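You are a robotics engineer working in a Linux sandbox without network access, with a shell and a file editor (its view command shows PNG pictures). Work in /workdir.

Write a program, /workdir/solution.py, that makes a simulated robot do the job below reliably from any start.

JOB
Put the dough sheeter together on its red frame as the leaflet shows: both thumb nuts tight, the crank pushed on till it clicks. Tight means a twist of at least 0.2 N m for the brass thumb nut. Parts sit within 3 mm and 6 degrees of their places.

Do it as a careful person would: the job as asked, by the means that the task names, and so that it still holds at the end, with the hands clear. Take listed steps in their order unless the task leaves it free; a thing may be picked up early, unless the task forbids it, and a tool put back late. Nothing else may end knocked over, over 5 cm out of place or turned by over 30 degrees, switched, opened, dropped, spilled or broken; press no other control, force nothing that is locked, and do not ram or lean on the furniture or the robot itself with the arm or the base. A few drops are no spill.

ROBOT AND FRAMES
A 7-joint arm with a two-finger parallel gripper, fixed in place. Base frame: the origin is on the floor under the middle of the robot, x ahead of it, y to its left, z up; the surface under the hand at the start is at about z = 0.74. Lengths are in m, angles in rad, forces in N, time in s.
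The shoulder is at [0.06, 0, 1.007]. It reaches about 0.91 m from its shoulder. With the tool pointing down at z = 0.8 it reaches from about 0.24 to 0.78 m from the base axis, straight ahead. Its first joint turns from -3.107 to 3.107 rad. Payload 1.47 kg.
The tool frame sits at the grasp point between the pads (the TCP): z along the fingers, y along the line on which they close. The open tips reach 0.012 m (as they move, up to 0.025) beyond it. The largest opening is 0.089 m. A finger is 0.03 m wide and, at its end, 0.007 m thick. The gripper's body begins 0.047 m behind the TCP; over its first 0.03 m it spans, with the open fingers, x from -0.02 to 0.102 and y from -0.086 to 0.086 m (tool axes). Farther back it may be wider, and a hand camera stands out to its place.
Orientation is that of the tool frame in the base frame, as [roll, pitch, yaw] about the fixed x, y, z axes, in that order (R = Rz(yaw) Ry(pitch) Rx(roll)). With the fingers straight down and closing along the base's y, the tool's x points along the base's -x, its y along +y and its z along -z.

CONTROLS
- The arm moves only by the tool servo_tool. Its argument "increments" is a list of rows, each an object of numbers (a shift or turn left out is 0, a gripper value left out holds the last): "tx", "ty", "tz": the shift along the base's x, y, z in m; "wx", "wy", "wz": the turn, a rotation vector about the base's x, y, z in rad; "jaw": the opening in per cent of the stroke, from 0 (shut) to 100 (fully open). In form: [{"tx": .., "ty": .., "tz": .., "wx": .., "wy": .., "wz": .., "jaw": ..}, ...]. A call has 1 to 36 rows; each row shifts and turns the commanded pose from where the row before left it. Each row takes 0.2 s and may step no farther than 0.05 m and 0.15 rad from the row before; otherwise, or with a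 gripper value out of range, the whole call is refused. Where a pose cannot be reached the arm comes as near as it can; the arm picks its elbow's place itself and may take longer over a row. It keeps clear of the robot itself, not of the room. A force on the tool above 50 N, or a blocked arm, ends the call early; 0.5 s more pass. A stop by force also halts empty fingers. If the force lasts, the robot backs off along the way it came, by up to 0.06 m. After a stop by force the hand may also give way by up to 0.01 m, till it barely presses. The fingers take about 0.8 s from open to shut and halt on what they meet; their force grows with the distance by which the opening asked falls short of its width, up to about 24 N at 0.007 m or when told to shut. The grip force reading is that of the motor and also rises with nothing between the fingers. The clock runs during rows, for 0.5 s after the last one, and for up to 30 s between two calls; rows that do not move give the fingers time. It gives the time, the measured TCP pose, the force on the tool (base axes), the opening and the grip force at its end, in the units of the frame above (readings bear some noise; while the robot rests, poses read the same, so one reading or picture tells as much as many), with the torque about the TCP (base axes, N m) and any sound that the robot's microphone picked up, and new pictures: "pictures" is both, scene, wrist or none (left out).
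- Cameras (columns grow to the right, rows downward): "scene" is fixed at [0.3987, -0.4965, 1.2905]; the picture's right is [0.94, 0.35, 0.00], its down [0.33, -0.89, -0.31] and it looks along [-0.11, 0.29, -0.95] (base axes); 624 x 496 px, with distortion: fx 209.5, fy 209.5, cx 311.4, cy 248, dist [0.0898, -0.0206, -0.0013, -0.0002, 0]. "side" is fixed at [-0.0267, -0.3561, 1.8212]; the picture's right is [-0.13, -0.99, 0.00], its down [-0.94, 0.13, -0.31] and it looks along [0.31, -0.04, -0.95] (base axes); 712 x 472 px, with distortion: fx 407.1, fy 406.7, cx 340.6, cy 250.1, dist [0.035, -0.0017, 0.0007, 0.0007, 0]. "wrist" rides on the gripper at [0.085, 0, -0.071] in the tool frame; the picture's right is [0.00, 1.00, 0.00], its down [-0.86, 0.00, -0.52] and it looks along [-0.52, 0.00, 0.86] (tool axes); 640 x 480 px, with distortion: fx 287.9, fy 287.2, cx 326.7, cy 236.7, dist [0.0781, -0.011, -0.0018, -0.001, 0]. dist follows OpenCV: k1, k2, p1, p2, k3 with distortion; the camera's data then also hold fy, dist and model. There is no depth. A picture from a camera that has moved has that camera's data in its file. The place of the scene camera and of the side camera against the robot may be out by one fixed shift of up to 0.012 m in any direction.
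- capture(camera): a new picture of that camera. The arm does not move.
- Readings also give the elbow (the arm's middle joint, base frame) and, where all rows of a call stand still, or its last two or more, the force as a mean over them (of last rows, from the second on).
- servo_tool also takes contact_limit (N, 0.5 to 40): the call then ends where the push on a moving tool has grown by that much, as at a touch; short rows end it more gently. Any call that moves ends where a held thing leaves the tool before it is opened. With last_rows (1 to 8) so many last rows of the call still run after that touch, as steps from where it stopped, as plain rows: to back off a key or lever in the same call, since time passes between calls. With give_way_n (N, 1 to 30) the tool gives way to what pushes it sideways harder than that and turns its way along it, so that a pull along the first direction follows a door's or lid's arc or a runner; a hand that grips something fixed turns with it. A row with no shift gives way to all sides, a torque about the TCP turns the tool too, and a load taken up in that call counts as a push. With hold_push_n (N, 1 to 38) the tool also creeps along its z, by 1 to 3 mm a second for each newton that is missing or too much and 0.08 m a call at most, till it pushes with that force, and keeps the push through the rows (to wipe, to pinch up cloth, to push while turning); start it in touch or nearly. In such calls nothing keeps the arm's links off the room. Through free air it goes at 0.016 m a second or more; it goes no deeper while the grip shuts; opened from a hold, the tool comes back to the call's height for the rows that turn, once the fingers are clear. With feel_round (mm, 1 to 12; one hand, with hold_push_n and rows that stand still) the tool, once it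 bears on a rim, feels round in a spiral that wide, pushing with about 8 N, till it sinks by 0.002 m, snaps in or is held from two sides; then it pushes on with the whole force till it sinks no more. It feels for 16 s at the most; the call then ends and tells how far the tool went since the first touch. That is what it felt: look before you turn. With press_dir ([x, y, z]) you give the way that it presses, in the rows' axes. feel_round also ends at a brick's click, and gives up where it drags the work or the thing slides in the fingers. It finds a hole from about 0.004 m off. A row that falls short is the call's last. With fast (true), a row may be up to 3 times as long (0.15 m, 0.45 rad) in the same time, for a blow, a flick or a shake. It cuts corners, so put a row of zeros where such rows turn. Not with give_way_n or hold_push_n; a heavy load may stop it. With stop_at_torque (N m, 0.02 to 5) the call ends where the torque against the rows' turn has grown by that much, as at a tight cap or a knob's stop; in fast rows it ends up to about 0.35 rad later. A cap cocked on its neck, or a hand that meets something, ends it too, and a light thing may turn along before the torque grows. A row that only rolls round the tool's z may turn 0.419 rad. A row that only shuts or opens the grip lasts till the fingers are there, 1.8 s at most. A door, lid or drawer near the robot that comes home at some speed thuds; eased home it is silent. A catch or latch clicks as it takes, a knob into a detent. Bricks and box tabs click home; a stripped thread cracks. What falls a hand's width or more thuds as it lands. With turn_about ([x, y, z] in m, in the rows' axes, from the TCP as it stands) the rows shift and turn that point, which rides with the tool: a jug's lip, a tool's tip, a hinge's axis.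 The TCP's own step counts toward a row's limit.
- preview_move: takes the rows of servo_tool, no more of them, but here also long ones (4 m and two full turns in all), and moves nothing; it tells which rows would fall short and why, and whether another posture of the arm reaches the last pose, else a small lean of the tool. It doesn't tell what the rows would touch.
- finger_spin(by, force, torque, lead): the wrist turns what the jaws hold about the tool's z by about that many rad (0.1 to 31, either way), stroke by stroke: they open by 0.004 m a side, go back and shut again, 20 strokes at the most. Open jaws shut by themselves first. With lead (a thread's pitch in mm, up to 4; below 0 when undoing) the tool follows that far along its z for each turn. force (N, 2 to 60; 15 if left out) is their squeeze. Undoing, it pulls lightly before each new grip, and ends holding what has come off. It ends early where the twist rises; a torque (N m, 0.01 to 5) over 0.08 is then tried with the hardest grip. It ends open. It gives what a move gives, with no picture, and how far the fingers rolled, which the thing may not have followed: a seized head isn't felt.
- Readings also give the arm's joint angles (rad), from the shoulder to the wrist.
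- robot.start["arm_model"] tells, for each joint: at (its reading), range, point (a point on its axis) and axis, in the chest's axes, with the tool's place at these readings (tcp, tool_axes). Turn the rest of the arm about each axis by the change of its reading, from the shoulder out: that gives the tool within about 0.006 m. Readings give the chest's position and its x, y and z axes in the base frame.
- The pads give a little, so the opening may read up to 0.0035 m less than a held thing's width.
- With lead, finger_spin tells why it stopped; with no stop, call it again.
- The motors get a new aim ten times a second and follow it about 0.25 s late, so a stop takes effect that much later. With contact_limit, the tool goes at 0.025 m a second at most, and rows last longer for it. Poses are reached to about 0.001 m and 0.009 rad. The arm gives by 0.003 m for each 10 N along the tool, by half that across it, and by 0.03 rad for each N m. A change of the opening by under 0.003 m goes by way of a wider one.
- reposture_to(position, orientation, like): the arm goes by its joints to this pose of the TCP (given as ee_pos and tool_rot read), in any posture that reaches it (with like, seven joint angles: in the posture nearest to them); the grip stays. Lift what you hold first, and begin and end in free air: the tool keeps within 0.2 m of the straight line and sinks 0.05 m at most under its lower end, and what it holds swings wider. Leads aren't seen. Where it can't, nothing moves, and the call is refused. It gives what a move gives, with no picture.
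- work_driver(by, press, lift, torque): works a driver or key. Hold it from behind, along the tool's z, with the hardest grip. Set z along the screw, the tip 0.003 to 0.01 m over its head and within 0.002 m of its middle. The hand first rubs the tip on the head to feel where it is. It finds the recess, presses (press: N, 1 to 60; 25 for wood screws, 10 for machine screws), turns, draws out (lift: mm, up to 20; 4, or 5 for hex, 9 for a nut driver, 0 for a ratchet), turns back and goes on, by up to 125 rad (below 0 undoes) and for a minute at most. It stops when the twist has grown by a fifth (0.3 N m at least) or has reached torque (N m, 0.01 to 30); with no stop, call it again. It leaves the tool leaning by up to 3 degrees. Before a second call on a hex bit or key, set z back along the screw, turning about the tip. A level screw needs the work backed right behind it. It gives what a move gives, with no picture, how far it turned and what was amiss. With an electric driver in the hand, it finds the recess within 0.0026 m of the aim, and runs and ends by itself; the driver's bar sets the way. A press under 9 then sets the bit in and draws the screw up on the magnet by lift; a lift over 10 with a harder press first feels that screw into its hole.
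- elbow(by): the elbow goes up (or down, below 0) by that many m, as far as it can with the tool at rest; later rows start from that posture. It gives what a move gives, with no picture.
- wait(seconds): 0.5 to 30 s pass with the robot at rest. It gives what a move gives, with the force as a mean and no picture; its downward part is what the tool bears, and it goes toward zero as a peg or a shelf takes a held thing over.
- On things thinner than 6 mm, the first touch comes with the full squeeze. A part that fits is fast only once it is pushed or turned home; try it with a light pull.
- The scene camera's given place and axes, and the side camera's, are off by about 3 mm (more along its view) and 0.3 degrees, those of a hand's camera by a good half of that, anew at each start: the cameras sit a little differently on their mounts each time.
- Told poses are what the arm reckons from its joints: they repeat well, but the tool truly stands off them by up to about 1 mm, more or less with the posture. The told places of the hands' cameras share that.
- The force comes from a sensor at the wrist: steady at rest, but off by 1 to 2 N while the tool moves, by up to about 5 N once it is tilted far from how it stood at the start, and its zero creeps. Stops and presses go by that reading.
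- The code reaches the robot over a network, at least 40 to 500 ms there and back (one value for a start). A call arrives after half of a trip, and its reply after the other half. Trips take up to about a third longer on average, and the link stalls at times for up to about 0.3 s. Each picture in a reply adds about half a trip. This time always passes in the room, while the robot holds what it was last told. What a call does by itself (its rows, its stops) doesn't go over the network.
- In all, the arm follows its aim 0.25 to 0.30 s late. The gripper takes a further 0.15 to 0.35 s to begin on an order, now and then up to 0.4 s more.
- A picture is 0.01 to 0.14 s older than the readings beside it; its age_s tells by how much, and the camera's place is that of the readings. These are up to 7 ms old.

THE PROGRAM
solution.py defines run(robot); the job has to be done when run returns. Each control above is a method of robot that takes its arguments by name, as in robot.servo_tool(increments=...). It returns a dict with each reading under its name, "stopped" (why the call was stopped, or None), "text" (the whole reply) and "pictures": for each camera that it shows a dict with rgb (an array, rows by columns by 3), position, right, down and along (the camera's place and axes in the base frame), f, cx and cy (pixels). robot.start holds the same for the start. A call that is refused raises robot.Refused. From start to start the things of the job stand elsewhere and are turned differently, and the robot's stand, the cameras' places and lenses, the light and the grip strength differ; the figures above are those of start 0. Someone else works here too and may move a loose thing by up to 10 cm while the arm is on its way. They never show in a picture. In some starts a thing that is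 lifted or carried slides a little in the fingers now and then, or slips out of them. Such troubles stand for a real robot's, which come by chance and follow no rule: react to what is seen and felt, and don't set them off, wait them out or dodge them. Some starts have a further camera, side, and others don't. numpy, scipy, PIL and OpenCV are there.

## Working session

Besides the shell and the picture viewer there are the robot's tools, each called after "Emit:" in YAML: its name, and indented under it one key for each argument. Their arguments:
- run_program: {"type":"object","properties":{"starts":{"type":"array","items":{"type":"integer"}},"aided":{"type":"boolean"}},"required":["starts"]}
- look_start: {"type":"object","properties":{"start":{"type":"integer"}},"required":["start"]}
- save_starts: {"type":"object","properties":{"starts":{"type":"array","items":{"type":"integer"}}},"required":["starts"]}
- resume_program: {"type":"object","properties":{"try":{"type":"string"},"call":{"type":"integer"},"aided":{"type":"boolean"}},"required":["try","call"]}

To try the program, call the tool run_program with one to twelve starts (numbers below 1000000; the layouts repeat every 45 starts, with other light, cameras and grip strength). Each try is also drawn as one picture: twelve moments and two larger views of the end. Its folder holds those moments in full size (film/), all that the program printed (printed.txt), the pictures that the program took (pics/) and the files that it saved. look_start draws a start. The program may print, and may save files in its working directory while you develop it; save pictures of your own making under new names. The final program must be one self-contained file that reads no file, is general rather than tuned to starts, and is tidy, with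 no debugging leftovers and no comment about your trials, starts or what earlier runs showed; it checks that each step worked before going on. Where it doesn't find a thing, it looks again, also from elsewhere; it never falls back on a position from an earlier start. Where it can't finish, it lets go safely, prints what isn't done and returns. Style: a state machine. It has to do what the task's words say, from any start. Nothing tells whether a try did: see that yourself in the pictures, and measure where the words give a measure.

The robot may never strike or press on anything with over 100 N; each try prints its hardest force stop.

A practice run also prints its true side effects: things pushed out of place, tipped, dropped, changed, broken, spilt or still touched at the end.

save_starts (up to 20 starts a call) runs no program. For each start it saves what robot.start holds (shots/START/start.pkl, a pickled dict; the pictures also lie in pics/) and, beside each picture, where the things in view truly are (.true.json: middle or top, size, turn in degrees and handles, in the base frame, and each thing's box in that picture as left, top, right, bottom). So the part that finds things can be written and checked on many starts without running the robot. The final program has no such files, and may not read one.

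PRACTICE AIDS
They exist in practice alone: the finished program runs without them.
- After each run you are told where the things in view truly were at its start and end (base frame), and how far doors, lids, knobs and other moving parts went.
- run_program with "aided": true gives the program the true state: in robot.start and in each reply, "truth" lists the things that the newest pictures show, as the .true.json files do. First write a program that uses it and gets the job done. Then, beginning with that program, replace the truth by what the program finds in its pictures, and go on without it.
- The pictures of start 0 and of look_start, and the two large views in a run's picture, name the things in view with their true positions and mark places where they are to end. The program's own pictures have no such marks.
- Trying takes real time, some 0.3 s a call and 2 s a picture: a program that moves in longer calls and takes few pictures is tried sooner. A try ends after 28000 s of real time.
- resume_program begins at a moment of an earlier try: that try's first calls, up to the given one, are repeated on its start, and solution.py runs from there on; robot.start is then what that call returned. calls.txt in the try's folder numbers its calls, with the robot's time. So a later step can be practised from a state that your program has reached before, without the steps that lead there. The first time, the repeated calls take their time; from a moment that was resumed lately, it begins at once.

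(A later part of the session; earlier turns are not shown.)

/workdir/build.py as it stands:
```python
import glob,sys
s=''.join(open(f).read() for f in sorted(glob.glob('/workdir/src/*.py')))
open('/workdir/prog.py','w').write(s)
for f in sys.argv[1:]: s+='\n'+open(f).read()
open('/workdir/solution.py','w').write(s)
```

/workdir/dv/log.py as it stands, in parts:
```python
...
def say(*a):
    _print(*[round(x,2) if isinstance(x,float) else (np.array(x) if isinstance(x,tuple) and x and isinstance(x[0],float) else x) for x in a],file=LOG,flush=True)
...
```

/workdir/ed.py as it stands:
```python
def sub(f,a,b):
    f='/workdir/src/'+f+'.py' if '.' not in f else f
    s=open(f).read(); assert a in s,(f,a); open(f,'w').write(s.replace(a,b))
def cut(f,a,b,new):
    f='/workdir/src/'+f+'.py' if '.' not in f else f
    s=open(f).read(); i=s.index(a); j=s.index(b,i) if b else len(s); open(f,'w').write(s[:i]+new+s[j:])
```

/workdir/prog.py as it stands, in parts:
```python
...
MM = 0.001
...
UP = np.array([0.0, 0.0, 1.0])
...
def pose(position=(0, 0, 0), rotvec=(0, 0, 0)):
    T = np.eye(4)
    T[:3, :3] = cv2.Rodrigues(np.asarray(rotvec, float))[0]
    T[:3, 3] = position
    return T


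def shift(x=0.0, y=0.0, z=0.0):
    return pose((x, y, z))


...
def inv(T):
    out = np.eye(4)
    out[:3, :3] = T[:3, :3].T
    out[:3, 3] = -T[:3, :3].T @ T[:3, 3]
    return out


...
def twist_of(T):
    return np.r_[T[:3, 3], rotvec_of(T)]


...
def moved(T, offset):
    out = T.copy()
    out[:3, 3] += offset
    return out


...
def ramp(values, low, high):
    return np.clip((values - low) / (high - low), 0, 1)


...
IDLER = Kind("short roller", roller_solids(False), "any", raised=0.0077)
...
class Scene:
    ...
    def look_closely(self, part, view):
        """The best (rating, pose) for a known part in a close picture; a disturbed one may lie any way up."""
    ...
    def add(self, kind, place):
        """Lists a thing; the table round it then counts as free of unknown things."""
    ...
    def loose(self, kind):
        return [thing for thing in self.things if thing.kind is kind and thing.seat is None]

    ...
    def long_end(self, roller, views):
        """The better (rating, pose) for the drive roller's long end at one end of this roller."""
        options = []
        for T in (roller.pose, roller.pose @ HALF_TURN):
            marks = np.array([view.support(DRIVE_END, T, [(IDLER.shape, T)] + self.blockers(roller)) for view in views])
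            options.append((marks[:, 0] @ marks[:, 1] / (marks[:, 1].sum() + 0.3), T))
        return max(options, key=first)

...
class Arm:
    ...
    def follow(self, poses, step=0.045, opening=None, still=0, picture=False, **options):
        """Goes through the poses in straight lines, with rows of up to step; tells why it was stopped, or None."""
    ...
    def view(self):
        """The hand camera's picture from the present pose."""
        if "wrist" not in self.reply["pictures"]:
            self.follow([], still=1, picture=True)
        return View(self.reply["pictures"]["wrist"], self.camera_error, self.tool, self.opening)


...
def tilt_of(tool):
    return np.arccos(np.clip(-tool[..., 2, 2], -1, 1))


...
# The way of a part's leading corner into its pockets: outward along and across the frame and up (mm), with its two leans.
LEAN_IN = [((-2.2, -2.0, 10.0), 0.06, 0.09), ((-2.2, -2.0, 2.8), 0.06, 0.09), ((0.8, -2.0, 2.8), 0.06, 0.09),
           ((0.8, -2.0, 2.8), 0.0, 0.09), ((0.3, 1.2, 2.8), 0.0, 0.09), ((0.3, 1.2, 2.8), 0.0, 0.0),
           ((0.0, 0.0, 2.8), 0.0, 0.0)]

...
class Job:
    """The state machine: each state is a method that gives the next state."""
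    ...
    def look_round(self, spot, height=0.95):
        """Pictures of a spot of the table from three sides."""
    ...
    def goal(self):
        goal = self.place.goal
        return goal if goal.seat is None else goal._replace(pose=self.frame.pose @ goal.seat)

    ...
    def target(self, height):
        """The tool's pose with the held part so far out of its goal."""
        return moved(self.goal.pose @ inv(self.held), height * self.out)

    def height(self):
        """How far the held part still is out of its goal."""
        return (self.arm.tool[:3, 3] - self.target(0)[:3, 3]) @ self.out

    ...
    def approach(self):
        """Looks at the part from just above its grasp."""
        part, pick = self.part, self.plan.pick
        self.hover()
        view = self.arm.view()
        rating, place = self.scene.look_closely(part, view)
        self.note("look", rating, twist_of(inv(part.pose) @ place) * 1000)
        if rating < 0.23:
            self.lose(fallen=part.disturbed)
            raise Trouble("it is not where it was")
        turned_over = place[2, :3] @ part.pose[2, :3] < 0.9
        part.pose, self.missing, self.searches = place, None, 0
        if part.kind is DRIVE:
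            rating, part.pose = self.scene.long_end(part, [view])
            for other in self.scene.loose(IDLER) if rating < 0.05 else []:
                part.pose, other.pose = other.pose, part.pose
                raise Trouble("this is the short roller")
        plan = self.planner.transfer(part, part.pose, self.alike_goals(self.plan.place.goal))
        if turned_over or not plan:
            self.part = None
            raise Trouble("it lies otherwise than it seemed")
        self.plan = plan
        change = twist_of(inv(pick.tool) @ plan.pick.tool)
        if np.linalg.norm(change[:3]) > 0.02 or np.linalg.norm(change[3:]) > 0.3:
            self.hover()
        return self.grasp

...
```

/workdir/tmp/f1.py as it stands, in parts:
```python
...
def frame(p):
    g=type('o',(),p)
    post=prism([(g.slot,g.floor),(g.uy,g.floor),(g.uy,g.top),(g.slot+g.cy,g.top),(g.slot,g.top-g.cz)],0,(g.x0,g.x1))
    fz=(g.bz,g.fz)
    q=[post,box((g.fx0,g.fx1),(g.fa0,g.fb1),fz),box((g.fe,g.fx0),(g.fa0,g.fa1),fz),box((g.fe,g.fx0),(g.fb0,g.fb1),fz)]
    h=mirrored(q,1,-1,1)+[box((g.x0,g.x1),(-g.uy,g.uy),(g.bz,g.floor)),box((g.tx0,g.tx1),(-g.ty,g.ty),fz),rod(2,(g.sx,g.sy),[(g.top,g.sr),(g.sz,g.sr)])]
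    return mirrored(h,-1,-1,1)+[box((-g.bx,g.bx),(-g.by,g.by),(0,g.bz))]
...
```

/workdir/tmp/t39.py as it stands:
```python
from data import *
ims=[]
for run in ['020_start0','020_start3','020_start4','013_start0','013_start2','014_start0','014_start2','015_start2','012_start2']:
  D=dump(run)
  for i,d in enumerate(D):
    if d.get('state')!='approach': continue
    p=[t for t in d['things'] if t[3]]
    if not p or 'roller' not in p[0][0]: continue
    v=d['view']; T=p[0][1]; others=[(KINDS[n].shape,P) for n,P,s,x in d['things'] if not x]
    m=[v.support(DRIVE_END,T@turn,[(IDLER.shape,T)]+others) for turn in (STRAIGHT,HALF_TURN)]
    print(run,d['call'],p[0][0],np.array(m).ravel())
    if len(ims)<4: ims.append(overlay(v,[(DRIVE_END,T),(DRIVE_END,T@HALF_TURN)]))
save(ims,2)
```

```bash
cd /workdir; cat dv/t39.py; cat res.py; grep -l "lean_in: it did not" runs/03[3-9]*/log.txt | head -20; grep -c "lean_in: it did not" runs/03[3-9]*/log.txt | grep -v ':0'; cat src/c_models.py | sed -n 1,95p
```

```text
def truth_now(job,tag):
    job.arm.follow([],still=1,picture=True)
    P=job.arm.tool@job.held; G=inv(job.goal.pose)
    for t in job.arm.reply.get('truth',[]):
        c=np.array(t['centre'])
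        if 'feed' in t['name'] and np.linalg.norm(apply(G,c))<0.09:
            say(tag,'true-belief',G[:3,:3]@(c-apply(P,job.part.shape.middle))*1000,t.get('yaw'),t.get('tilt'),round(np.degrees(heading(P[:3,0])),2),job.miss())
        if 'frame' in t['name'] and tag=='start': say('frame true-belief',G[:3,:3]@(c-job.frame.middle)*1000,t['yaw'],np.degrees(heading(job.frame.pose[:3,0])))
def probe(self):
    truth_now(self,'start')
    tool=inv(self.held)
    near, outer = np.sign(tool[0, 3]) or 1.0, -np.sign((inv(self.goal.pose) @ self.frame.pose)[1, 3])
    say('near',near,'outer',outer)
    corner = shift(*self.part.shape.high[:2] * [near, outer])
    for n,aim in enumerate([(0,0,0),(1,0,0),(0,1.5,0),(-1,0,0),(0,-1.5,0),(1,1.5,0),(0,0,0)]):
        way=[self.goal.pose @ corner @ pose(np.add(offset,aim)*MM * [near, outer, 1],(-outer * across, near * along, 0)) @ inv(self.held @ corner) for offset, along, across in LEAN_IN]
        if n==0:
            for i,w in enumerate(way):
                self.arm.follow([w], step=0.002, contact_limit=8); truth_now(self,f'w{i}')
        else: self.arm.follow(way, step=0.002, contact_limit=8)
        h=self.height(); self.lower([-0.003],0.001); say('AIM',aim,h*1000,self.height()*1000)
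        self.arm.follow([self.target(0.012)],step=0.003); truth_now(self,'up')
    return None
Job.probe=probe
# res.py RUN CALL [STATE] [extra dev files]: builds solution.py that resumes from a saved state
import sys,pickle,base64,zlib,subprocess
run,call=sys.argv[1:3]; rest=sys.argv[3:]
state=[a for a in rest if not a.endswith('.py')]; files=[a for a in rest if a.endswith('.py')]
d=pickle.load(open(f'/workdir/runs/{run}/st_{call}.pkl','rb')); d['model']=pickle.load(open('/workdir/shots/0/start.pkl','rb'))['arm_model']
open('/workdir/tmp/frozen.py','w').write(f"import pickle,base64,zlib\nFROZEN=pickle.loads(zlib.decompress(base64.b64decode({base64.b64encode(zlib.compress(pickle.dumps(d)))!r})))\nCALL0={call}\nSTATE={state[0] if state else None!r}\n")
subprocess.run(['python3','/workdir/build.py','/workdir/tmp/frozen.py',*files,'/workdir/dv/log.py']); print(d['state'])
runs/033_start4/log.txt
runs/033_start9/log.txt
runs/036_start18/log.txt
runs/039_start48/log.txt
runs/039_start51/log.txt
runs/033_start4/log.txt:1
runs/033_start9/log.txt:1
runs/036_start18/log.txt:2
runs/039_start48/log.txt:2
runs/039_start51/log.txt:3


def frame_solids():
    post = prism([(12.6, 43.8), (33.9, 43.8), (33.9, 116), (15.1, 116), (12.6, 111)], 0, (74.1, 85.9))
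    fence = (11.8, 18.4)
    quarter = [post, box((65.8, 68.5), (19.3, 81), fence), box((52.3, 65.8), (19.3, 21.9), fence),
               box((52.3, 65.8), (78.3, 81), fence)]
    half = mirrored(quarter, 1, -1, 1) + [
        box((74.1, 85.9), (-33.9, 33.9), (11.8, 43.8)), box((56.7, 59.4), (-13.7, 13.7), fence),
        rod(2, (80, -23), [(116, 3), (138.7, 3), (139.6, 2.2)], 16)]
    return mirrored(half, -1, -1, 1) + [box((-109.6, 109.6), (-87.7, 87.7), (0, 11.8))]


def block_solids(height, notch_below):
    """An H-shaped block that rides on the posts, with a half-round notch on top."""
    angles = np.linspace(0, np.pi / 2, 5)
    ys, deep = 5.5 * np.sin(angles), 5.5 * np.cos(angles)
    top, foot = height - 0.1 - deep, 0.1 + deep * notch_below
    zs = (0.1, height - 0.1)
    half = [prism([(ys[i], foot[i]), (ys[i + 1], foot[i + 1]), (ys[i + 1], top[i + 1]), (ys[i], top[i])],
                  0, (-10.55, 10.55)) for i in range(4)]
    half += [box((-10.55, 10.55), (5.5, 12), zs)] + mirrored([box((6.67, 10.55), (12, 16.9), zs)], -1, 1, 1)
    return mirrored(half, 1, -1, 1)


def tray_solids():
    walls = [box((-55.3, 55.3), (14.9, 17.3), (0, 17.9)), box((52.9, 55.3), (-14.9, 14.9), (0, 17.9))]
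    return mirrored(walls, -1, -1, 1) + [box((-52.9, 52.9), (-14.9, 14.9), (0, 2))]


def roller_solids(drive):
    solids = [rod(0, (0, 0), [(-a, r), (b, r)], 24) for a, b, r in
              ((59.5, 59.5, 15), (67.4, 67.4, 8), (93.6, 99.6 if drive else 93.6, 5))]
    return solids + [rod(0, (0, 0), [(99.6, 3.7), (115.4, 3.7)], 24)] * drive


def rest_solids():
    chocks = [box((43.5, 53.4), ys, (7.7, 16)) for ys in ((16, 22), (50, 56))]
    return [box((-59.8, 59.8), (-65.6, 65.6), (0, 7.7))] + mirrored(mirrored(chocks, -1, 1, 1), 1, -1, 1)


def table_solids():
    return mirrored([box((62.2, 64.8), (-26.8, 26.8), (0, 82.3))], -1, 1, 1) + [
        box((-62.2, 62.2), (-26.5, 26.5), (50.6, 65.4))]


def bridge_solids():
    hole = rod(2, (80, -23), [(7.8, 3.6), (8.05, 3.6)], 12)
    return [box((-93.8, 93.8), (-31.9, 31.9), (0, 7.8)), box((-34.3, 34.3), (-8.5, 8.5), (7.8, 29.8))] + mirrored(
        [hole], -1, -1, 1)


def nut_solids():
    return [rod(2, (0, 0), [(6, 12.85), (16, 12.85), (16.9, 12)], 32), rod(2, (0, 0), [(0.25, 9), (6, 9)], 20),
            rod(2, (0, 0), [(0, 3.85), (17.15, 3.85)], 16)]


def crank_solids():
    """The hub's socket opens downward at the origin."""
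    return [rod(2, (0, 0), [(0, 10.8), (16.3, 10.8)]), rod(2, (40, 0), [(0, 10), (16.3, 10)]),
            box((-9.6, 50.3), (-9.3, 9.3), (16.3, 25.4)), rod(2, (40, 0), [(25.4, 6.3), (30, 9), (58, 9), (62, 6.1)])]


def leaflet_solids():
    """The sheet leans back from its lower edge, which lies along y."""
    return [prism([(0, 2), (148.5, 259.2), (149.5, 258.7), (1, 1.5)], 1, (-210, 210))]


def fingertip(opening):
    """How far the tips reach beyond the tool's origin at this opening."""
    return float(np.interp(opening, [0.02, 0.035, 0.045, 0.062, 0.075, 0.089],
                           [0.025, 0.0242, 0.023, 0.0199, 0.0166, 0.0122]))


@functools.cache
def fingers_shape(opening_mm):
    pad, tip = opening_mm / 2, fingertip(opening_mm * MM) / MM
    outline = [(-11, tip), (11, tip), (15, tip - 4), (15, tip - 43), (-15, tip - 43), (-15, tip - 4)]
    elbow = min(pad + 44, 86)
    finger = [prism(outline, 1, (pad, pad + 6.8)), box((-9, 9), (pad + 6.8, pad + 13), (tip - 43, tip - 19)),
              prism([(pad, tip - 42), (pad + 16, tip - 41), (elbow, tip - 66), (elbow, -80), (35, -95),
                     (10, -70)], 0, (-17, 17))]
    return Shape(mirrored(finger, 1, -1, 1), spacing=4)


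def fingers_at(opening):
    """The fingers at this opening, in tool axes."""
    return fingers_shape(round(opening / MM))


HAND_BODY = Shape([box((-20, 30), (-36, 36), (-46, -77)),
                   np.vstack([box((-20, 20), (-40, 40), (-70,)), box((-40, 40), (-52, 52), (-110, -150))]),
                   box((66, 102), (-25, 25), (-97, -55)), box((-56, -34), (-26, 26), (-128, -72)),
                   prism([(30, -130), (40, -130), (80, -88), (70, -84)], 1, (-6, 6)),
                   rod(2, (0, 0), [(-290, 55), (-150, 50)], 8)], spacing=6)
```

```bash
cd /workdir; cat src/f_arm.py
```

```text
# ---------------------------------------------------------------- the arm

FULL_OPENING = 0.089
FOLDED = 2.4
DOWN = rot_x(np.pi)


class Trouble(Exception):
    """A step did not go as planned."""


def jaw(opening):
    return float(np.clip(100 * opening / FULL_OPENING, 0, 100))


class Kinematics:
    """The arm's chain, for many postures at once."""

    def __init__(self, start):
        model = start["arm_model"]
        chest = pose(start["chest position"])
        chest[:3, :3] = np.array(start["chest axes"]).T
        self.zero = np.array(model["at"])
        self.points = apply(chest, model["point"])
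        self.axes = np.array([chest[:3, :3] @ unit(a) for a in model["axis"]])
        self.tool = pose(model["tcp"])
        self.tool[:3, :3] = Rotation.from_matrix(np.array(model["tool_axes"]).T).as_matrix()
        self.tool = chest @ self.tool
        self.shoulder = self.points[0]
        self.limits = np.array(model["range"]) + [0.12, -0.12]
        self.limits[3], self.limits[4] = (0.72, 3.13), (-4.7, 4.7)

    def forward(self, q):
        """The tool's poses, and each joint's place and axis."""
        T = np.tile(np.eye(4), (len(q), 1, 1))
        link = T.copy()
        points, axes = [], []
        for j in range(7):
            points.append(T[:, :3, :3] @ self.points[j] + T[:, :3, 3])
            axes.append(T[:, :3, :3] @ self.axes[j])
            link[:, :3, :3] = Rotation.from_rotvec(np.outer(q[:, j] - self.zero[j], self.axes[j])).as_matrix()
            link[:, :3, 3] = self.points[j] - link[:, :3, :3] @ self.points[j]
            T = T @ link
        return T @ self.tool, np.stack(points, axis=1), np.stack(axes, axis=1)

    def natural(self, targets):
        """A first guess with the elbow up."""
        wrist = targets[:, :3, 3] - 0.25 * targets[:, :3, 2] - self.shoulder
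        bearing = np.arctan2(wrist[:, 1], wrist[:, 0])
        side = np.c_[-np.sin(bearing), np.cos(bearing), 0 * bearing]
        q = np.tile([0, 0.3, 0, 1.7, 0, 1.1, 0], (len(targets), 1))
        q[:, 0] = bearing
        q[:, 6] = np.arctan2(-np.sum(targets[:, :3, 0] * side, axis=1), -np.sum(targets[:, :3, 1] * side, axis=1))
        return q

    def solve(self, targets):
        """Joint angles for each pose, and whether they reach it; the wrist turns over only where it has to."""
        targets = np.array(targets)
        guess = self.natural(targets)
        q, reached = self.refine(targets, guess)
        tucked = np.flatnonzero((q[:, 3] > FOLDED) & ((q[:, 5] < 0.1) | ~reached) & (np.abs(guess[:, 6]) > 1.5))
        if len(tucked):
            guess[:, 1:] = np.c_[np.tile([-0.1, 0, 2.8, np.pi, 0.4], (len(q), 1)), wrap(guess[:, 6] - np.pi)]
            other, works = self.refine(targets[tucked], guess[tucked])
            q[tucked[works]], reached[tucked[works]] = other[works], True
        q[:, 4] = wrap(q[:, 4])
        return q, reached

    def refine(self, targets, q):
        ease = np.array([1, 1, 0.15, 1, 1, 1, 1])
        for _ in range(30):
            T, points, axes = self.forward(q)
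            turn = Rotation.from_matrix(targets[:, :3, :3] @ T[:, :3, :3].transpose(0, 2, 1)).as_rotvec()
            error = np.c_[targets[:, :3, 3] - T[:, :3, 3], 0.3 * turn]
            reached = np.linalg.norm(error, axis=1) < 5e-4
            if reached.all():
                break
            J = np.concatenate([np.cross(axes, T[:, None, :3, 3] - points), 0.3 * axes], axis=2) * ease[:, None]
            square = J.transpose(0, 2, 1) @ J + 1e-4 * np.eye(6)
            step = (J @ np.linalg.solve(square, error[..., None]))[..., 0] * ease
            step *= 0.4 / np.maximum(0.4, np.abs(step).max(axis=1, keepdims=True))
            q = np.clip(q + step, self.limits[:, 0], self.limits[:, 1])
        return q, reached


class Arm:
    """Moves the tool, and keeps the last readings."""

    def __init__(self, robot):
        self.robot = robot
        self.chain = Kinematics(robot.start)
        self.reply = self.earlier = robot.start
        self.camera_error, self.bias = np.eye(4), np.eye(4)
        self.sounds = ""

    @property
    def tool(self):
        T = pose(self.reply["ee_pos"] + self.bias[:3, 3])
        T[:3, :3] = self.bias[:3, :3] @ Rotation.from_euler("xyz", self.reply["tool_rot"]).as_matrix()
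        return T

    def match_readings(self, views):
        """Finds the small bias, in base axes, by which the tool's readings stand off those of its camera."""
        unmount = inv(views[0].told) @ views[0].tool
        terms = np.vstack([np.c_[view.tool[:3, :3], np.eye(3)] for view in views])
        gaps = np.vstack([np.c_[(view.told @ unmount - view.tool)[:3, 3], rotvec_of(view.told @ unmount @ inv(view.tool))]
                          for view in views])
        self.bias = pose(*np.linalg.lstsq(terms, gaps, rcond=0.02)[0][3:].T) @ self.bias

    @property
    def joints(self):
        return np.array(self.reply["joint angles"])

    @property
    def opening(self):
        return self.reply["gripper_width"]

    @property
    def twist(self):
        """The torque on the tool about the upright."""
        return self.reply["ft_torque"][2]

    def call(self, control, **arguments):
        """Runs a control of the robot; tells why it was stopped, or None."""
        self.earlier, self.reply = self.reply, control(**arguments)
        self.sounds += "".join(line for line in self.reply["text"].splitlines() if line.startswith("heard"))
        return self.reply["stopped"]

    def send(self, rows, **options):
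        return self.call(self.robot.servo_tool, increments=rows, **options)

    def follow(self, poses, step=0.045, opening=None, still=0, picture=False, **options):
        """Goes through the poses in straight lines, with rows of up to step; tells why it was stopped, or None."""
        rows, last = [], self.tool
        for target, length in zip(poses, np.broadcast_to(step, len(poses))):
            offset, turn = target[:3, 3] - last[:3, 3], rotvec_of(target @ inv(last))
            count = int(np.ceil(max(np.linalg.norm(offset) / length, np.linalg.norm(turn) / 0.145, 1e-6)))
            row = dict(zip(("tx", "ty", "tz", "wx", "wy", "wz"), (np.r_[offset, turn] / count).tolist()))
            rows += [dict(row) for _ in range(count)]
            last = target
        rows += [{"tx": 0.0} for _ in range(still)]
        if opening is not None:
            rows[0]["jaw"] = jaw(opening)
        for done in range(0, len(rows), 36):
            shoot = picture and done + 36 >= len(rows)
            stopped = self.send(rows[done:done + 36], pictures="wrist" if shoot else "none", **options)
            if stopped:
                return stopped
        return None

    def set_opening(self, opening):
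        self.send([{"jaw": jaw(opening)}])

    def spin(self, **options):
        """Turns what is between the fingers; tells why that was stopped, or None."""
        return self.call(self.robot.finger_spin, **options)

    def rise_to(self, height, step=0.02):
        self.follow([moved(self.tool, max(0.0, height - self.tool[2, 3]) * UP)], step=step)

    def raise_elbow(self):
        """Brings the elbow back up where it has sagged sideways."""
        elbows = self.chain.forward(np.array([self.chain.solve([self.tool])[0][0], self.joints]))[1][:, 3]
        if np.linalg.norm(elbows[0] - elbows[1]) > 0.05:
            try:
                self.call(self.robot.elbow, by=0.3)
            except self.robot.Refused:
                pass

    def reposture(self, target):
        """Goes by the joints into the elbow-up posture, where the arm finds a way."""
        try:
            self.call(self.robot.reposture_to, position=target[:3, 3].tolist(),
                      orientation=Rotation.from_matrix(target[:3, :3]).as_euler("xyz").tolist(),
                      like=self.chain.solve([target])[0][0].tolist())
        except self.robot.Refused:
            pass

    def straighten(self):
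        """Goes back into the elbow-up posture, high over the table, if the arm has swung out of it."""
        if np.abs(self.chain.solve([self.tool])[0][0] - self.joints).max() > 1.2 or self.joints[5] < 0.2:
            self.rise_to(TABLE_Z + 0.36)
            self.reposture(shift(*self.chain.shoulder[:2]) @ rot_z(heading(self.tool[:3, 3])) @ shift(0.42, 0, 1.1) @ DOWN)

    def view(self):
        """The hand camera's picture from the present pose."""
        if "wrist" not in self.reply["pictures"]:
            self.follow([], still=1, picture=True)
        return View(self.reply["pictures"]["wrist"], self.camera_error, self.tool, self.opening)
```

```bash
cd /workdir; cp -r src src_bak_040; python3 - <<'E'
from ed import *
sub('h_job','''LEAN_IN = [((-2.2, -2.0, 10.0), 0.06, 0.09), ((-2.2, -2.0, 2.8), 0.06, 0.09), ((0.8, -2.0, 2.8), 0.06, 0.09),
           ((0.8, -2.0, 2.8), 0.0, 0.09), ((0.3, 1.2, 2.8), 0.0, 0.09), ((0.3, 1.2, 2.8), 0.0, 0.0),
           ((0.0, 0.0, 2.8), 0.0, 0.0)]''','''LEAN_IN = [((-3.0, -3.6, 10.0), 0.06, 0.09), ((-3.0, -3.6, 3.0), 0.06, 0.09), ((0.6, -3.6, 3.0), 0.06, 0.09),
           ((0.6, -3.6, 3.0), 0.0, 0.09), ((0.3, 1.0, 3.0), 0.0, 0.09), ((0.3, 1.0, 3.0), 0.0, 0.0),
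           ((0.0, 0.0, 3.0), 0.0, 0.0)]''')
sub('h_job','''            for other in self.scene.loose(IDLER) if rating < 0.05 else []:
''','''            for other in self.scene.loose(IDLER) if rating < 0.05 and not part.disturbed else []:
''')
E
cat > dv/t41.py <<'E'
def probe(self):
    tool=inv(self.held)
    near, outer = np.sign(tool[0, 3]) or 1.0, -np.sign((inv(self.goal.pose) @ self.frame.pose)[1, 3])
    corner = shift(*self.part.shape.high[:2] * [near, outer])
    for n,aim in enumerate([(0,0,0),(0,0,0),(-1.5,-2.6,0),(-3,-5,0),(0,-5,0),(-3,0,0),(0,0,0),(0.7,0.7,0)]):
        way=[self.goal.pose @ corner @ pose(np.add(offset,aim)*MM * [near, outer, 1],(-outer * across, near * along, 0)) @ inv(self.held @ corner) for offset, along, across in LEAN_IN]
        self.arm.follow(way, step=0.002, contact_limit=8)
        h=self.height()
        off=self.goal.pose[:3,:3]@(np.multiply(aim,MM)*[near,outer,1])
        self.arm.follow([moved(self.target(-0.003),off)], step=0.001, contact_limit=6, give_way_n=3+5*float(ramp(tilt_of(self.arm.tool),0.45,0.7)))
        say('AIM',aim,h*1000,self.height()*1000)
        self.arm.follow([moved(self.arm.tool,0.012*UP),self.target(0.014)],step=0.003)
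    return None
Job.probe=probe
E
python3 res.py 039_start51 294 probe dv/t41.py; grep -n "short roller" -B12 runs/039_start53/log.txt | grep -v '#' | head -50
```

```text
lean_in
198-   fallen 0.14 [ 0.37  0.39  0.75 -0.   -0.   -1.84]
199-== find long drive roller cpu249 MB483
203-   fallen 0.36 [ 0.6   0.17  0.77 -0.   -0.   -1.56]
204-== choose long drive roller cpu306 MB483
205-   plan 4.7 grasp 3.4 pick 0.4 tilt 0 open 46 place 0.9 tilt 0
206-== approach long drive roller cpu308 MB483
209-   look 0.37 [-8.46 -0.08 -0.    0.    0.01 -1.42]
210:!! long drive roller, approach: this is the short roller
211-   plan 4.7 grasp 3.4 pick 0.4 tilt 0 open 46 place 0.9 tilt 0
212-== recover long drive roller cpu308 MB483
214-== choose long drive roller cpu308 MB483
215-   plan 1.0 grasp 0.0 pick 0.0 tilt 0 open 46 place 1.0 tilt 12
216-== approach long drive roller cpu310 MB483
219-   look 0.36 [ 0.57  0.61 -0.01 -0.02 -0.3   0.69]
220:!! long drive roller, approach: this is the short roller
--
363-== release blue block cpu414 MB483
368-== check blue block cpu414 MB483
370-   frame 0.55 372.14 [ 0.05 -0.33  0.13  0.12  0.23  0.07]
371-   check [0.52 0.51] [  0.19  -0.53   0.33   7.05  15.06 -11.79] 87.16
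372-== tick_off blue block cpu415 MB483
373-== choose blue block cpu415 MB483
374-   plan 0.1 grasp 0.0 pick 0.0 tilt 0 open 46 place 0.1 tilt 0
375:== approach short roller cpu417 MB483
378-   look 0.38 [-0.02  0.32 -0.01 -0.    0.14  0.83]
379-   plan 0.1 grasp 0.0 pick 0.0 tilt 0 open 46 place 0.1 tilt 0
380:== grasp short roller cpu420 MB483
385:== carry short roller cpu420 MB483
386-   held 0.52 [-0.14  0.27 -0.17  0.33  1.02  2.61] [0.52 0.47 0.47 0.2  0.33]
388:!! short roller, carry: TEST DROP 7/13
389:== recover short roller cpu421 MB483
392:== find short roller cpu421 MB483
396-   fallen 0.49 [ 0.59  0.35  0.76 -0.    0.    1.53]
397:== choose short roller cpu430 MB483
398-   plan 0.1 grasp 0.0 pick 0.0 tilt 0 open 46 place 0.1 tilt 0
399:== approach short roller cpu432 MB483
402-   look 0.4 [ 0.42 -0.14  0.01 -0.    0.2  -2.22]
403-   plan 0.1 grasp 0.0 pick 0.0 tilt 0 open 46 place 0.1 tilt 0
404:== grasp short roller cpu435 MB483
409:== carry short roller cpu435 MB483
410-   held 0.41 [  0.75  -0.15  -1.1    0.02 -12.04   2.1 ] [0.4  0.41 0.41 0.35 0.25]
412:== align short roller cpu435 MB483
413-   held 0.47 [-0.09  0.12 -0.1   0.38  0.38  0.73] [0.47 0.44 0.44 0.38 0.33]
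414-   frame 0.55 247.49 [ 0.22 -0.17 -0.18 -0.06  0.06  0.21]
415-   miss [-0.35 -0.38 86.99 -1.04  0.15 -5.01]
417-   held 0.51 [-0.03  0.04 -0.05  0.34 -0.01 -0.44] [0.51 0.43 0.43 0.41 0.41]
418-   frame 0.53 227.65 [-0.33 -0.08 -0.07 -0.1  -0.3   0.26]
419-   miss [ 0.74  0.4  13.31  0.92  0.43  3.16]
421:== insert short roller cpu437 MB483
423-   lower [-0.51  0.6   0.62  0.72  2.43  1.16]
```

```bash
cd /workdir; sed -n 185,262p runs/039_start53/log.txt | grep -v '^   #' ; ls runs/039_start53/v_* | sed -n 18,36p
```

```text
   fallen 0.14 [ 0.37  0.39  0.75 -0.   -0.   -1.84]
== find long drive roller cpu249 MB483
   fallen 0.36 [ 0.6   0.17  0.77 -0.   -0.   -1.56]
== choose long drive roller cpu306 MB483
   plan 4.7 grasp 3.4 pick 0.4 tilt 0 open 46 place 0.9 tilt 0
== approach long drive roller cpu308 MB483
   look 0.37 [-8.46 -0.08 -0.    0.    0.01 -1.42]
!! long drive roller, approach: this is the short roller
   plan 4.7 grasp 3.4 pick 0.4 tilt 0 open 46 place 0.9 tilt 0
== recover long drive roller cpu308 MB483
== choose long drive roller cpu308 MB483
   plan 1.0 grasp 0.0 pick 0.0 tilt 0 open 46 place 1.0 tilt 12
== approach long drive roller cpu310 MB483
   look 0.36 [ 0.57  0.61 -0.01 -0.02 -0.3   0.69]
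!! long drive roller, approach: this is the short roller
   plan 1.0 grasp 0.0 pick 0.0 tilt 0 open 46 place 1.0 tilt 12
== recover long drive roller cpu311 MB483
== choose long drive roller cpu311 MB483
!! long drive roller, choose: the hand finds no way to take it
== recover long drive roller cpu368 MB483
== find long drive roller cpu368 MB483
   fallen 0.39 [ 0.62  0.36  0.76 -0.02 -0.02 -1.82]
== choose long drive roller cpu381 MB483
   plan 1.5 grasp 0.2 pick 0.1 tilt 9 open 46 place 1.2 tilt 16
== approach long drive roller cpu382 MB483
   look 0.39 [-0.53 -0.42  0.01 -0.08  0.03 -3.33]
   plan 1.5 grasp 0.2 pick 0.1 tilt 9 open 46 place 1.2 tilt 16
== grasp long drive roller cpu384 MB483
== carry long drive roller cpu384 MB483
   held 0.49 [ 0.2   0.1   0.17  0.53 -0.23 -3.16] [0.49 0.45 0.45 0.46 0.37]
== align long drive roller cpu384 MB483
   held 0.53 [ 0.14 -0.08  0.09 -0.68 -0.14 -0.19] [0.53 0.47 0.5  0.5  0.35]
   frame 0.5 201.75 [-0.48 -0.7  -0.11 -0.2   0.06  0.23]
   miss [  0.82 -28.07 129.65  -4.05  -0.27   2.21]
   held 0.52 [-1.04 -0.04  0.51  0.39 -5.23 -0.78] [0.5  0.49 0.52 0.52 0.44]
   frame 0.57 297.43 [ 0.09  0.63 -0.28 -0.04 -0.37 -0.49]
   miss [ 1.35 -4.42 14.22 -4.23 -4.26  3.83]
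== insert long drive roller cpu385 MB483
   lower [ 0.49  0.46 -0.59 -0.57 -8.46 -5.96]
== release long drive roller cpu385 MB483
runs/039_start53/v_045_check.jpg
runs/039_start53/v_047_approach.jpg
runs/039_start53/v_051_carry.jpg
runs/039_start53/v_055_align.jpg
runs/039_start53/v_062_check.jpg
runs/039_start53/v_064_approach.jpg
runs/039_start53/v_068_carry.jpg
runs/039_start53/v_070_align.jpg
runs/039_start53/v_077_check.jpg
runs/039_start53/v_079_approach.jpg
runs/039_start53/v_083_carry.jpg
runs/039_start53/v_087_find.jpg
runs/039_start53/v_088_find.jpg
runs/039_start53/v_089_find.jpg
runs/039_start53/v_092_find.jpg
runs/039_start53/v_094_find.jpg
runs/039_start53/v_096_find.jpg
runs/039_start53/v_098_find.jpg
runs/039_start53/v_100_find.jpg
```

Emit:
resume_program:
  try: "039_start51"
  call: 294

```text
start 51: the program ran to its end; ended at 1009 s after 24 calls; force stops 0; side effects: none; picture: runs/041_start51/film.png
truly, at the start (base frame, m): sheeter frame middle [0.575, 0.045, 0.81], turned -180.0 degrees; crumb tray middle [0.487, -0.131, 0.749], turned 174.0 degrees; long drive roller middle [0.559, 0.371, 0.763], turned 1.0 degrees; short roller middle [0.631, 0.383, 0.763], turned 1.0 degrees; white bearing block middle [0.505, -0.272, 0.75], turned 89.0 degrees; white bearing block middle [0.443, -0.2, 0.75], turned -91.0 degrees; blue gap block middle [0.448, -0.376, 0.756], turned 25.0 degrees; feed table middle [0.409, 0.231, 0.781], turned -82.0 degrees; white bearing block middle [0.346, 0.029, 0.75], turned 168.0 degrees; white bearing block middle [0.395, -0.32, 0.75], turned -80.0 degrees; blue gap block middle [0.452, -0.449, 0.756], turned -99.0 degrees; feed table middle [0.43, 0.434, 0.781], turned 142.0 degrees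; top bridge middle [0.636, -0.353, 0.755], turned -1.0 degrees; brass thumb nut middle [0.584, -0.262, 0.748], turned -68.0 degrees; brass thumb nut middle [0.832, -0.221, 0.748], turned 134.0 degrees; crank middle [0.344, -0.227, 0.771], turned 83.0 degrees
truly, at the end (base frame, m): sheeter frame middle [0.575, 0.045, 0.81], turned -180.0 degrees; crumb tray middle [0.575, 0.045, 0.761], turned -180.0 degrees; long drive roller middle [0.565, 0.045, 0.804], turned -90.0 degrees; short roller middle [0.575, 0.044, 0.835], turned -90.0 degrees; white bearing block middle [0.495, 0.044, 0.845], turned 0.0 degrees; blue gap block middle [0.655, 0.045, 0.82], turned -180.0 degrees; feed table middle [0.577, -0.007, 0.797], turned -178.0 degrees; white bearing block middle [0.495, 0.044, 0.794], turned 0.0 degrees; white bearing block middle [0.655, 0.044, 0.845], turned 1.0 degrees; blue gap block middle [0.495, 0.045, 0.82], turned 180.0 degrees; feed table middle [0.575, 0.094, 0.793], turned -180.0 degrees; top bridge middle [0.636, -0.353, 0.755], turned -1.0 degrees; brass thumb nut middle [0.584, -0.261, 0.748], turned -68.0 degrees; brass thumb nut middle [0.832, -0.221, 0.748], turned 134.0 degrees; crank middle [0.344, -0.227, 0.771], turned 83.0 degrees; leaflet middle [0.823, 0.071, 0.873], turned -91.0 degrees
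left: [('feed table', 1), ('top bridge', 1)]
```

```bash
cd /workdir; cut -c1-230 runs/041_start51/log.txt | head -60
```

```text
== probe feed table cpu0 MB97
   #295 t952.3 servo23 {'contact_limit': 8} [510.9 -16.2 856.8] F [ 0.5  1.6 -1.1] M [ 0.3  -0.01 -0.06] w3.1 q357 [-0.14  0.12  1.41] el 1.29  
   #296 t954.4 servo7 {'contact_limit': 6, 'give_way_n': 3.0} [510.6 -15.8 851.7] F [0.  2.3 1.4] M [ 0.22 -0.02 -0.09] w3.1 q357 [-0.14  0.12  1.41] el 1.29  
AIM (0, 0, 0) 3.06 -2.04
   #297 t956.4 servo7  [509.8 -16.9 866.1] F [-0.5 -0.6 -1.8] M [ 0.1   0.03 -0.02] w3.1 q357 [-0.14  0.1   1.43] el 1.3  
   #298 t961.5 servo22 {'contact_limit': 8} [510.6 -16.6 856.6] F [-0.1 -0.9 -1.9] M [ 0.15 -0.01 -0.03] w3.1 q357 [-0.15  0.12  1.41] el 1.3  
   #299 t963.6 servo6 {'contact_limit': 6, 'give_way_n': 3.0} [510.6 -15.1 851.8] F [ 0.7 -2.  -0.1] M [ 0.05 -0.01 -0.08] w3.1 q357 [-0.15  0.11  1.42] el 1.29  
AIM (0, 0, 0) 2.86 -1.94
   #300 t965.7 servo7  [509.6 -16.8 867.4] F [-0.4 -0.6 -1.4] M [ 0.1   0.04 -0.01] w3.1 q357 [-0.15  0.11  1.41] el 1.3  
   #301 t970.6 servo21 {'contact_limit': 8} [511.6 -14.  857.2] F [-2.6 -1.7  0.9] M [ 0.08  0.08 -0.14] w3.1 q357 [-0.15  0.12  1.42] el 1.29  
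   #302 t972.0 servo7 {'contact_limit': 6, 'give_way_n': 3.0} [511.4 -13.5 857.3] F [-0.7 -0.5 -0.3] M [ 0.1   0.07 -0.05] w3.1 q357 [-0.15  0.12  1.42] el 1.29  stopped in row 5: TOUCH
AIM [-1.5 -2.6  0. ] 3.46 3.56
   #303 t974.3 servo7  [510.5 -16.3 867.3] F [-0.5 -0.2 -1.5] M [ 0.04  0.03 -0.01] w3.1 q357 [-0.15  0.11  1.43] el 1.3  
   #304 t979.1 servo21 {'contact_limit': 8} [511.8 -11.6 858.1] F [-6.  -1.2  2.1] M [ 0.14  0.11 -0.16] w3.1 q357 [-0.15  0.12  1.42] el 1.29  
   #305 t980.5 servo8 {'contact_limit': 6, 'give_way_n': 3.0} [511.4 -11.4 857.2] F [-2.  -0.8  0.1] M [ 0.13 -0.05 -0.06] w3.1 q357 [-0.15  0.12  1.42] el 1.3  stopped in row 4: TOUCH
AIM (-3, -5, 0) 4.36 3.46
   #306 t982.6 servo7  [510.5 -16.8 867.5] F [-0.5 -0.2 -1.4] M [ 0.06 -0.04  0.  ] w3.1 q357 [-0.16  0.11  1.42] el 1.3  
   #307 t985.0 servo22 {'contact_limit': 8} [507.9 -16.1 862.8] F [-0.2 -0.2  0.2] M [ 0.    0.02 -0.1 ] w3.1 q357 [-0.16  0.25  1.28] el 1.3  stopped in row 9: TOUCH
   #308 t986.6 servo14 {'contact_limit': 6, 'give_way_n': 3.0} [508.8 -15.7 862.8] F [ 0.2 -1.   0.3] M [-0.01  0.02 -0.08] w3.1 q357 [-0.16  0.23  1.3 ] el 1.3  stopped in row 5: TOUCH
AIM (0, -5, 0) 9.06 9.06
   #309 t988.9 servo8  [510.2 -14.8 868.2] F [-1.4  1.6  0. ] M [ 0.33 -0.01  0.24] w3.1 q357 [-0.15  0.11  1.41] el 1.3  
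   #310 t991.2 servo23 {'contact_limit': 8} [511.4 -22.6 863.4] F [-1.   0.2  0. ] M [ 0.08 -0.03  0.05] w3.1 q357 [-0.17  0.26  1.26] el 1.3  stopped in row 8: TOUCH
   #311 t992.9 servo15 {'contact_limit': 6, 'give_way_n': 3.0} [511.2 -20.8 863.3] F [ 0.4 -0.2  0.3] M [ 0.1  -0.02  0.07] w3.1 q357 [-0.16  0.23  1.29] el 1.3  stopped in row 6: TOUCH
AIM (-3, 0, 0) 9.66 9.56
   #312 t995.1 servo8  [509.9 -15.5 867.8] F [ 0.   0.1 -0.7] M [ 0.08 -0.01  0.04] w3.1 q357 [-0.15  0.11  1.42] el 1.3  
   #313 t996.2 servo23 {'contact_limit': 8} [509.1 -17.3 868. ] F [-1.5 -0.4 -0.3] M [ 0.06 -0.21 -0.02] w0.0 q357 [-0.15  0.13  1.4 ] el 1.3  stopped in row 3: the held thing left the tool; the commanded pose is now the measured 
   #314 t998.4 servo18 {'contact_limit': 6, 'give_way_n': 3.0} [510.3 -16.6 865.6] F [ 0.  -0.1  1.4] M [ 0.06 -0.05  0.  ] w0.0 q357 [-0.15  0.12  1.41] el 1.3  stopped in row 8: TOUCH
AIM (0, 0, 0) 14.26 11.86
   #315 t1000.8 servo9  [510.4 -16.9 867.1] F [-0.4  0.   0.2] M [ 0.02 -0.06 -0.01] w0.0 q357 [-0.15  0.12  1.41] el 1.3  
   #316 t1005.8 servo23 {'contact_limit': 8} [507.3 -21.7 857.8] F [-2.7 -0.2  0.4] M [ 0.08 -0.02 -0.02] w0.0 q357 [-0.16  0.15  1.36] el 1.29  stopped in row 22: TOUCH
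   #317 t1006.8 servo9 {'contact_limit': 6, 'give_way_n': 3.0} [507.3 -21.3 857.9] F [-1.1  0.2  0.3] M [0.05 0.02 0.01] w0.0 q357 [-0.16  0.15  1.36] el 1.3  stopped in row 2: TOUCH
AIM [0.7 0.7 0. ] 4.06 4.16
   #318 t1009.1 servo8  [510.8 -16.2 867.5] F [-0.6 -0.3  0. ] M [ 0.06 -0.07 -0.02] w0.0 q357 [-0.15  0.11  1.41] el 1.3  
!! left: [('feed table', 1), ('top bridge', 1)]
```

```bash
cd /workdir; python3 - <<'E'
from ed import *
sub('h_job','''LEAN_IN = [((-3.0, -3.6, 10.0), 0.06, 0.09), ((-3.0, -3.6, 3.0), 0.06, 0.09), ((0.6, -3.6, 3.0), 0.06, 0.09),
           ((0.6, -3.6, 3.0), 0.0, 0.09), ((0.3, 1.0, 3.0), 0.0, 0.09), ((0.3, 1.0, 3.0), 0.0, 0.0),
           ((0.0, 0.0, 3.0), 0.0, 0.0)]''','''LEAN_IN = [((-2.8, -3.4, 10.0), 0.06, 0.09), ((-2.8, -3.4, 3.0), 0.06, 0.09), ((0.8, -3.4, 3.0), 0.06, 0.09),
           ((0.8, -3.4, 3.0), 0.0, 0.09), ((0.3, 1.4, 3.0), 0.0, 0.09), ((0.3, 1.4, 3.0), 0.0, 0.0),
           ((0.0, 0.0, 3.0), 0.0, 0.0)]''')
sub('h_job','''            rating, part.pose = self.scene.long_end(part, [view])
            for other''','''            rating, part.pose = self.scene.long_end(part, [view])
            if rating < 0.05:
                rating, part.pose = self.scene.long_end(part, [view] + self.look_round(part.middle))
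            for other''')
sub('h_job','''        change = twist_of(inv(pick.tool) @ plan.pick.tool)
        if np.linalg.norm(change[:3]) > 0.02 or np.linalg.norm(change[3:]) > 0.3:
''','''        change = twist_of(inv(pick.tool) @ plan.pick.tool)
        if np.linalg.norm(change[:3]) > 0.02 or np.linalg.norm(change[3:]) > 0.3 or self.arm.reply is not hovering:
''')
sub('h_job','''        view = self.arm.view()
        rating, place = self.scene.look_closely(part, view)
''','''        view, hovering = self.arm.view(), self.arm.reply
        rating, place = self.scene.look_closely(part, view)
''')
E
sed -i 's/enumerate(\[(0,0,0).*\]):/enumerate([(-1.5,-2.6,0),(-2.5,-4.0,0),(-1.5,-2.6,0),(-0.5,-1.2,0),(0,0,0)]):/' dv/t41.py; grep enumerate dv/t41.py; python3 res.py 039_start51 294 probe dv/t41.py
```

```text
    for n,aim in enumerate([(-1.5,-2.6,0),(-2.5,-4.0,0),(-1.5,-2.6,0),(-0.5,-1.2,0),(0,0,0)]):
lean_in
```

Emit:
resume_program:
  try: "039_start51"
  call: 294

```text
start 51: the program ran to its end; ended at 992 s after 15 calls; force stops 0; side effects: sheeter table is still touched; picture: runs/042_start51/film.png
truly, at the start (base frame, m): sheeter frame middle [0.575, 0.045, 0.81], turned -180.0 degrees; crumb tray middle [0.487, -0.131, 0.749], turned 174.0 degrees; long drive roller middle [0.559, 0.371, 0.763], turned 1.0 degrees; short roller middle [0.631, 0.383, 0.763], turned 1.0 degrees; white bearing block middle [0.505, -0.272, 0.75], turned 89.0 degrees; white bearing block middle [0.443, -0.2, 0.75], turned -91.0 degrees; blue gap block middle [0.448, -0.376, 0.756], turned 25.0 degrees; feed table middle [0.409, 0.231, 0.781], turned -82.0 degrees; white bearing block middle [0.346, 0.029, 0.75], turned 168.0 degrees; white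 bearing block middle [0.395, -0.32, 0.75], turned -80.0 degrees; blue gap block middle [0.452, -0.449, 0.756], turned -99.0 degrees; feed table middle [0.43, 0.434, 0.781], turned 142.0 degrees; top bridge middle [0.636, -0.353, 0.755], turned -1.0 degrees; brass thumb nut middle [0.584, -0.262, 0.748], turned -68.0 degrees; brass thumb nut middle [0.832, -0.221, 0.748], turned 134.0 degrees; crank middle [0.344, -0.227, 0.771], turned 83.0 degrees
truly, at the end (base frame, m): sheeter frame middle [0.575, 0.045, 0.81], turned -180.0 degrees; crumb tray middle [0.575, 0.045, 0.761], turned -180.0 degrees; long drive roller middle [0.565, 0.045, 0.804], turned -90.0 degrees; short roller middle [0.575, 0.044, 0.835], turned -90.0 degrees; white bearing block middle [0.495, 0.044, 0.845], turned 0.0 degrees; blue gap block middle [0.655, 0.045, 0.82], turned -180.0 degrees; feed table middle [0.573, -0.007, 0.806], turned -179.0 degrees; white bearing block middle [0.495, 0.044, 0.794], turned 0.0 degrees; white bearing block middle [0.655, 0.044, 0.845], turned 1.0 degrees; blue gap block middle [0.495, 0.045, 0.82], turned 180.0 degrees; feed table middle [0.575, 0.094, 0.793], turned -180.0 degrees; top bridge middle [0.636, -0.353, 0.755], turned -1.0 degrees; brass thumb nut middle [0.584, -0.261, 0.748], turned -68.0 degrees; brass thumb nut middle [0.832, -0.221, 0.748], turned 134.0 degrees; crank middle [0.344, -0.227, 0.771], turned 83.0 degrees; leaflet middle [0.823, 0.071, 0.873], turned -91.0 degrees
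left: [('feed table', 1), ('top bridge', 1)]
```

```bash
cd /workdir; cut -c1-200 runs/042_start51/log.txt | head -60
```

```text
== probe feed table cpu0 MB97
   #295 t952.1 servo22 {'contact_limit': 8} [512.  -14.6 856.3] F [-0.7 -1.  -1.3] M [ 0.08  0.   -0.06] w3.1 q357 [-0.14  0.11  1.42] el 1.29  
   #296 t954.0 servo6 {'contact_limit': 6, 'give_way_n': 3.0} [511.7 -12.8 851.8] F [-3.6 -1.8  0.4] M [-0.08  0.05 -0.23] w3.1 q357 [-0.14  0.11  1.43] el 1.29  
AIM [-1.5 -2.6  0. ] 2.56 -1.94
   #297 t956.0 servo7  [510.2 -16.2 866.8] F [-0.7 -0.1 -1.8] M [ 0.04  0.01 -0.01] w3.1 q357 [-0.14  0.11  1.41] el 1.3  
   #298 t960.9 servo21 {'contact_limit': 8} [511.8 -13.3 858.2] F [-4.8 -1.6  1.3] M [ 0.11  0.04 -0.17] w3.1 q357 [-0.14  0.12  1.42] el 1.29  
   #299 t962.4 servo8 {'contact_limit': 6, 'give_way_n': 3.0} [510.9 -13.2 856.3] F [-1.4 -0.7 -0.4] M [ 0.14 -0.07 -0.06] w2.9 q357 [-0.14  0.12  1.42] el 1.29  stopped in row 4: TOUCH
AIM [-2.5 -4.   0. ] 4.46 2.56
   #300 t964.4 servo7  [510.5 -16.3 867.9] F [-0.2 -0.3 -1.6] M [ 0.06  0.07 -0.01] w3.1 q357 [-0.15  0.11  1.41] el 1.3  
   #301 t969.5 servo22 {'contact_limit': 8} [511.7 -13.7 856.9] F [-0.6 -1.5 -1.4] M [ 0.12  0.   -0.07] w3.1 q357 [-0.15  0.11  1.43] el 1.29  
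   #302 t971.6 servo7 {'contact_limit': 6, 'give_way_n': 3.0} [511.4 -13.7 851.7] F [-3.1 -1.8  1.5] M [-0.11  0.05 -0.2 ] w3.1 q357 [-0.15  0.12  1.42] el 1.29  
AIM [-1.5 -2.6  0. ] 3.16 -2.04
   #303 t973.7 servo7  [510.5 -15.6 865.8] F [-0.7  0.1 -2. ] M [ 0.01 -0.01 -0.03] w3.1 q357 [-0.15  0.12  1.41] el 1.3  
   #304 t979.0 servo23 {'contact_limit': 8} [511.  -15.7 857. ] F [ 0.3 -0.3 -2.3] M [ 0.13 -0.02 -0.04] w3.1 q357 [-0.16  0.12  1.42] el 1.29  
   #305 t981.1 servo7 {'contact_limit': 6, 'give_way_n': 3.0} [511.4 -15.  851.9] F [-2.3 -1.4  0.7] M [-0.01 -0.02 -0.11] w3.1 q357 [-0.15  0.12  1.42] el 1.29  
AIM [-0.5 -1.2  0. ] 3.26 -1.84
   #306 t983.2 servo7  [510.1 -16.  867.2] F [-0.8 -0.3 -1.9] M [ 0.05 -0.01 -0.02] w3.1 q357 [-0.16  0.11  1.42] el 1.3  
   #307 t988.5 servo23 {'contact_limit': 8} [510.8 -17.  856.6] F [ 0.  -0.4 -1.4] M [ 0.19  0.04 -0.02] w3.1 q357 [-0.16  0.13  1.4 ] el 1.29  
   #308 t990.3 servo6 {'contact_limit': 6, 'give_way_n': 3.0} [510.  -15.8 852.2] F [ 1.1 -0.7  1.3] M [ 0.02 -0.03 -0.05] w3.1 q357 [-0.16  0.11  1.41] el 1.29  
AIM (0, 0, 0) 2.86 -1.54
   #309 t992.4 servo7  [510.6 -16.1 866.3] F [-0.4 -0.3 -1.5] M [ 0.05  0.05 -0.02] w3.1 q357 [-0.16  0.1   1.42] el 1.3  
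!! left: [('feed table', 1), ('top bridge', 1)]
```

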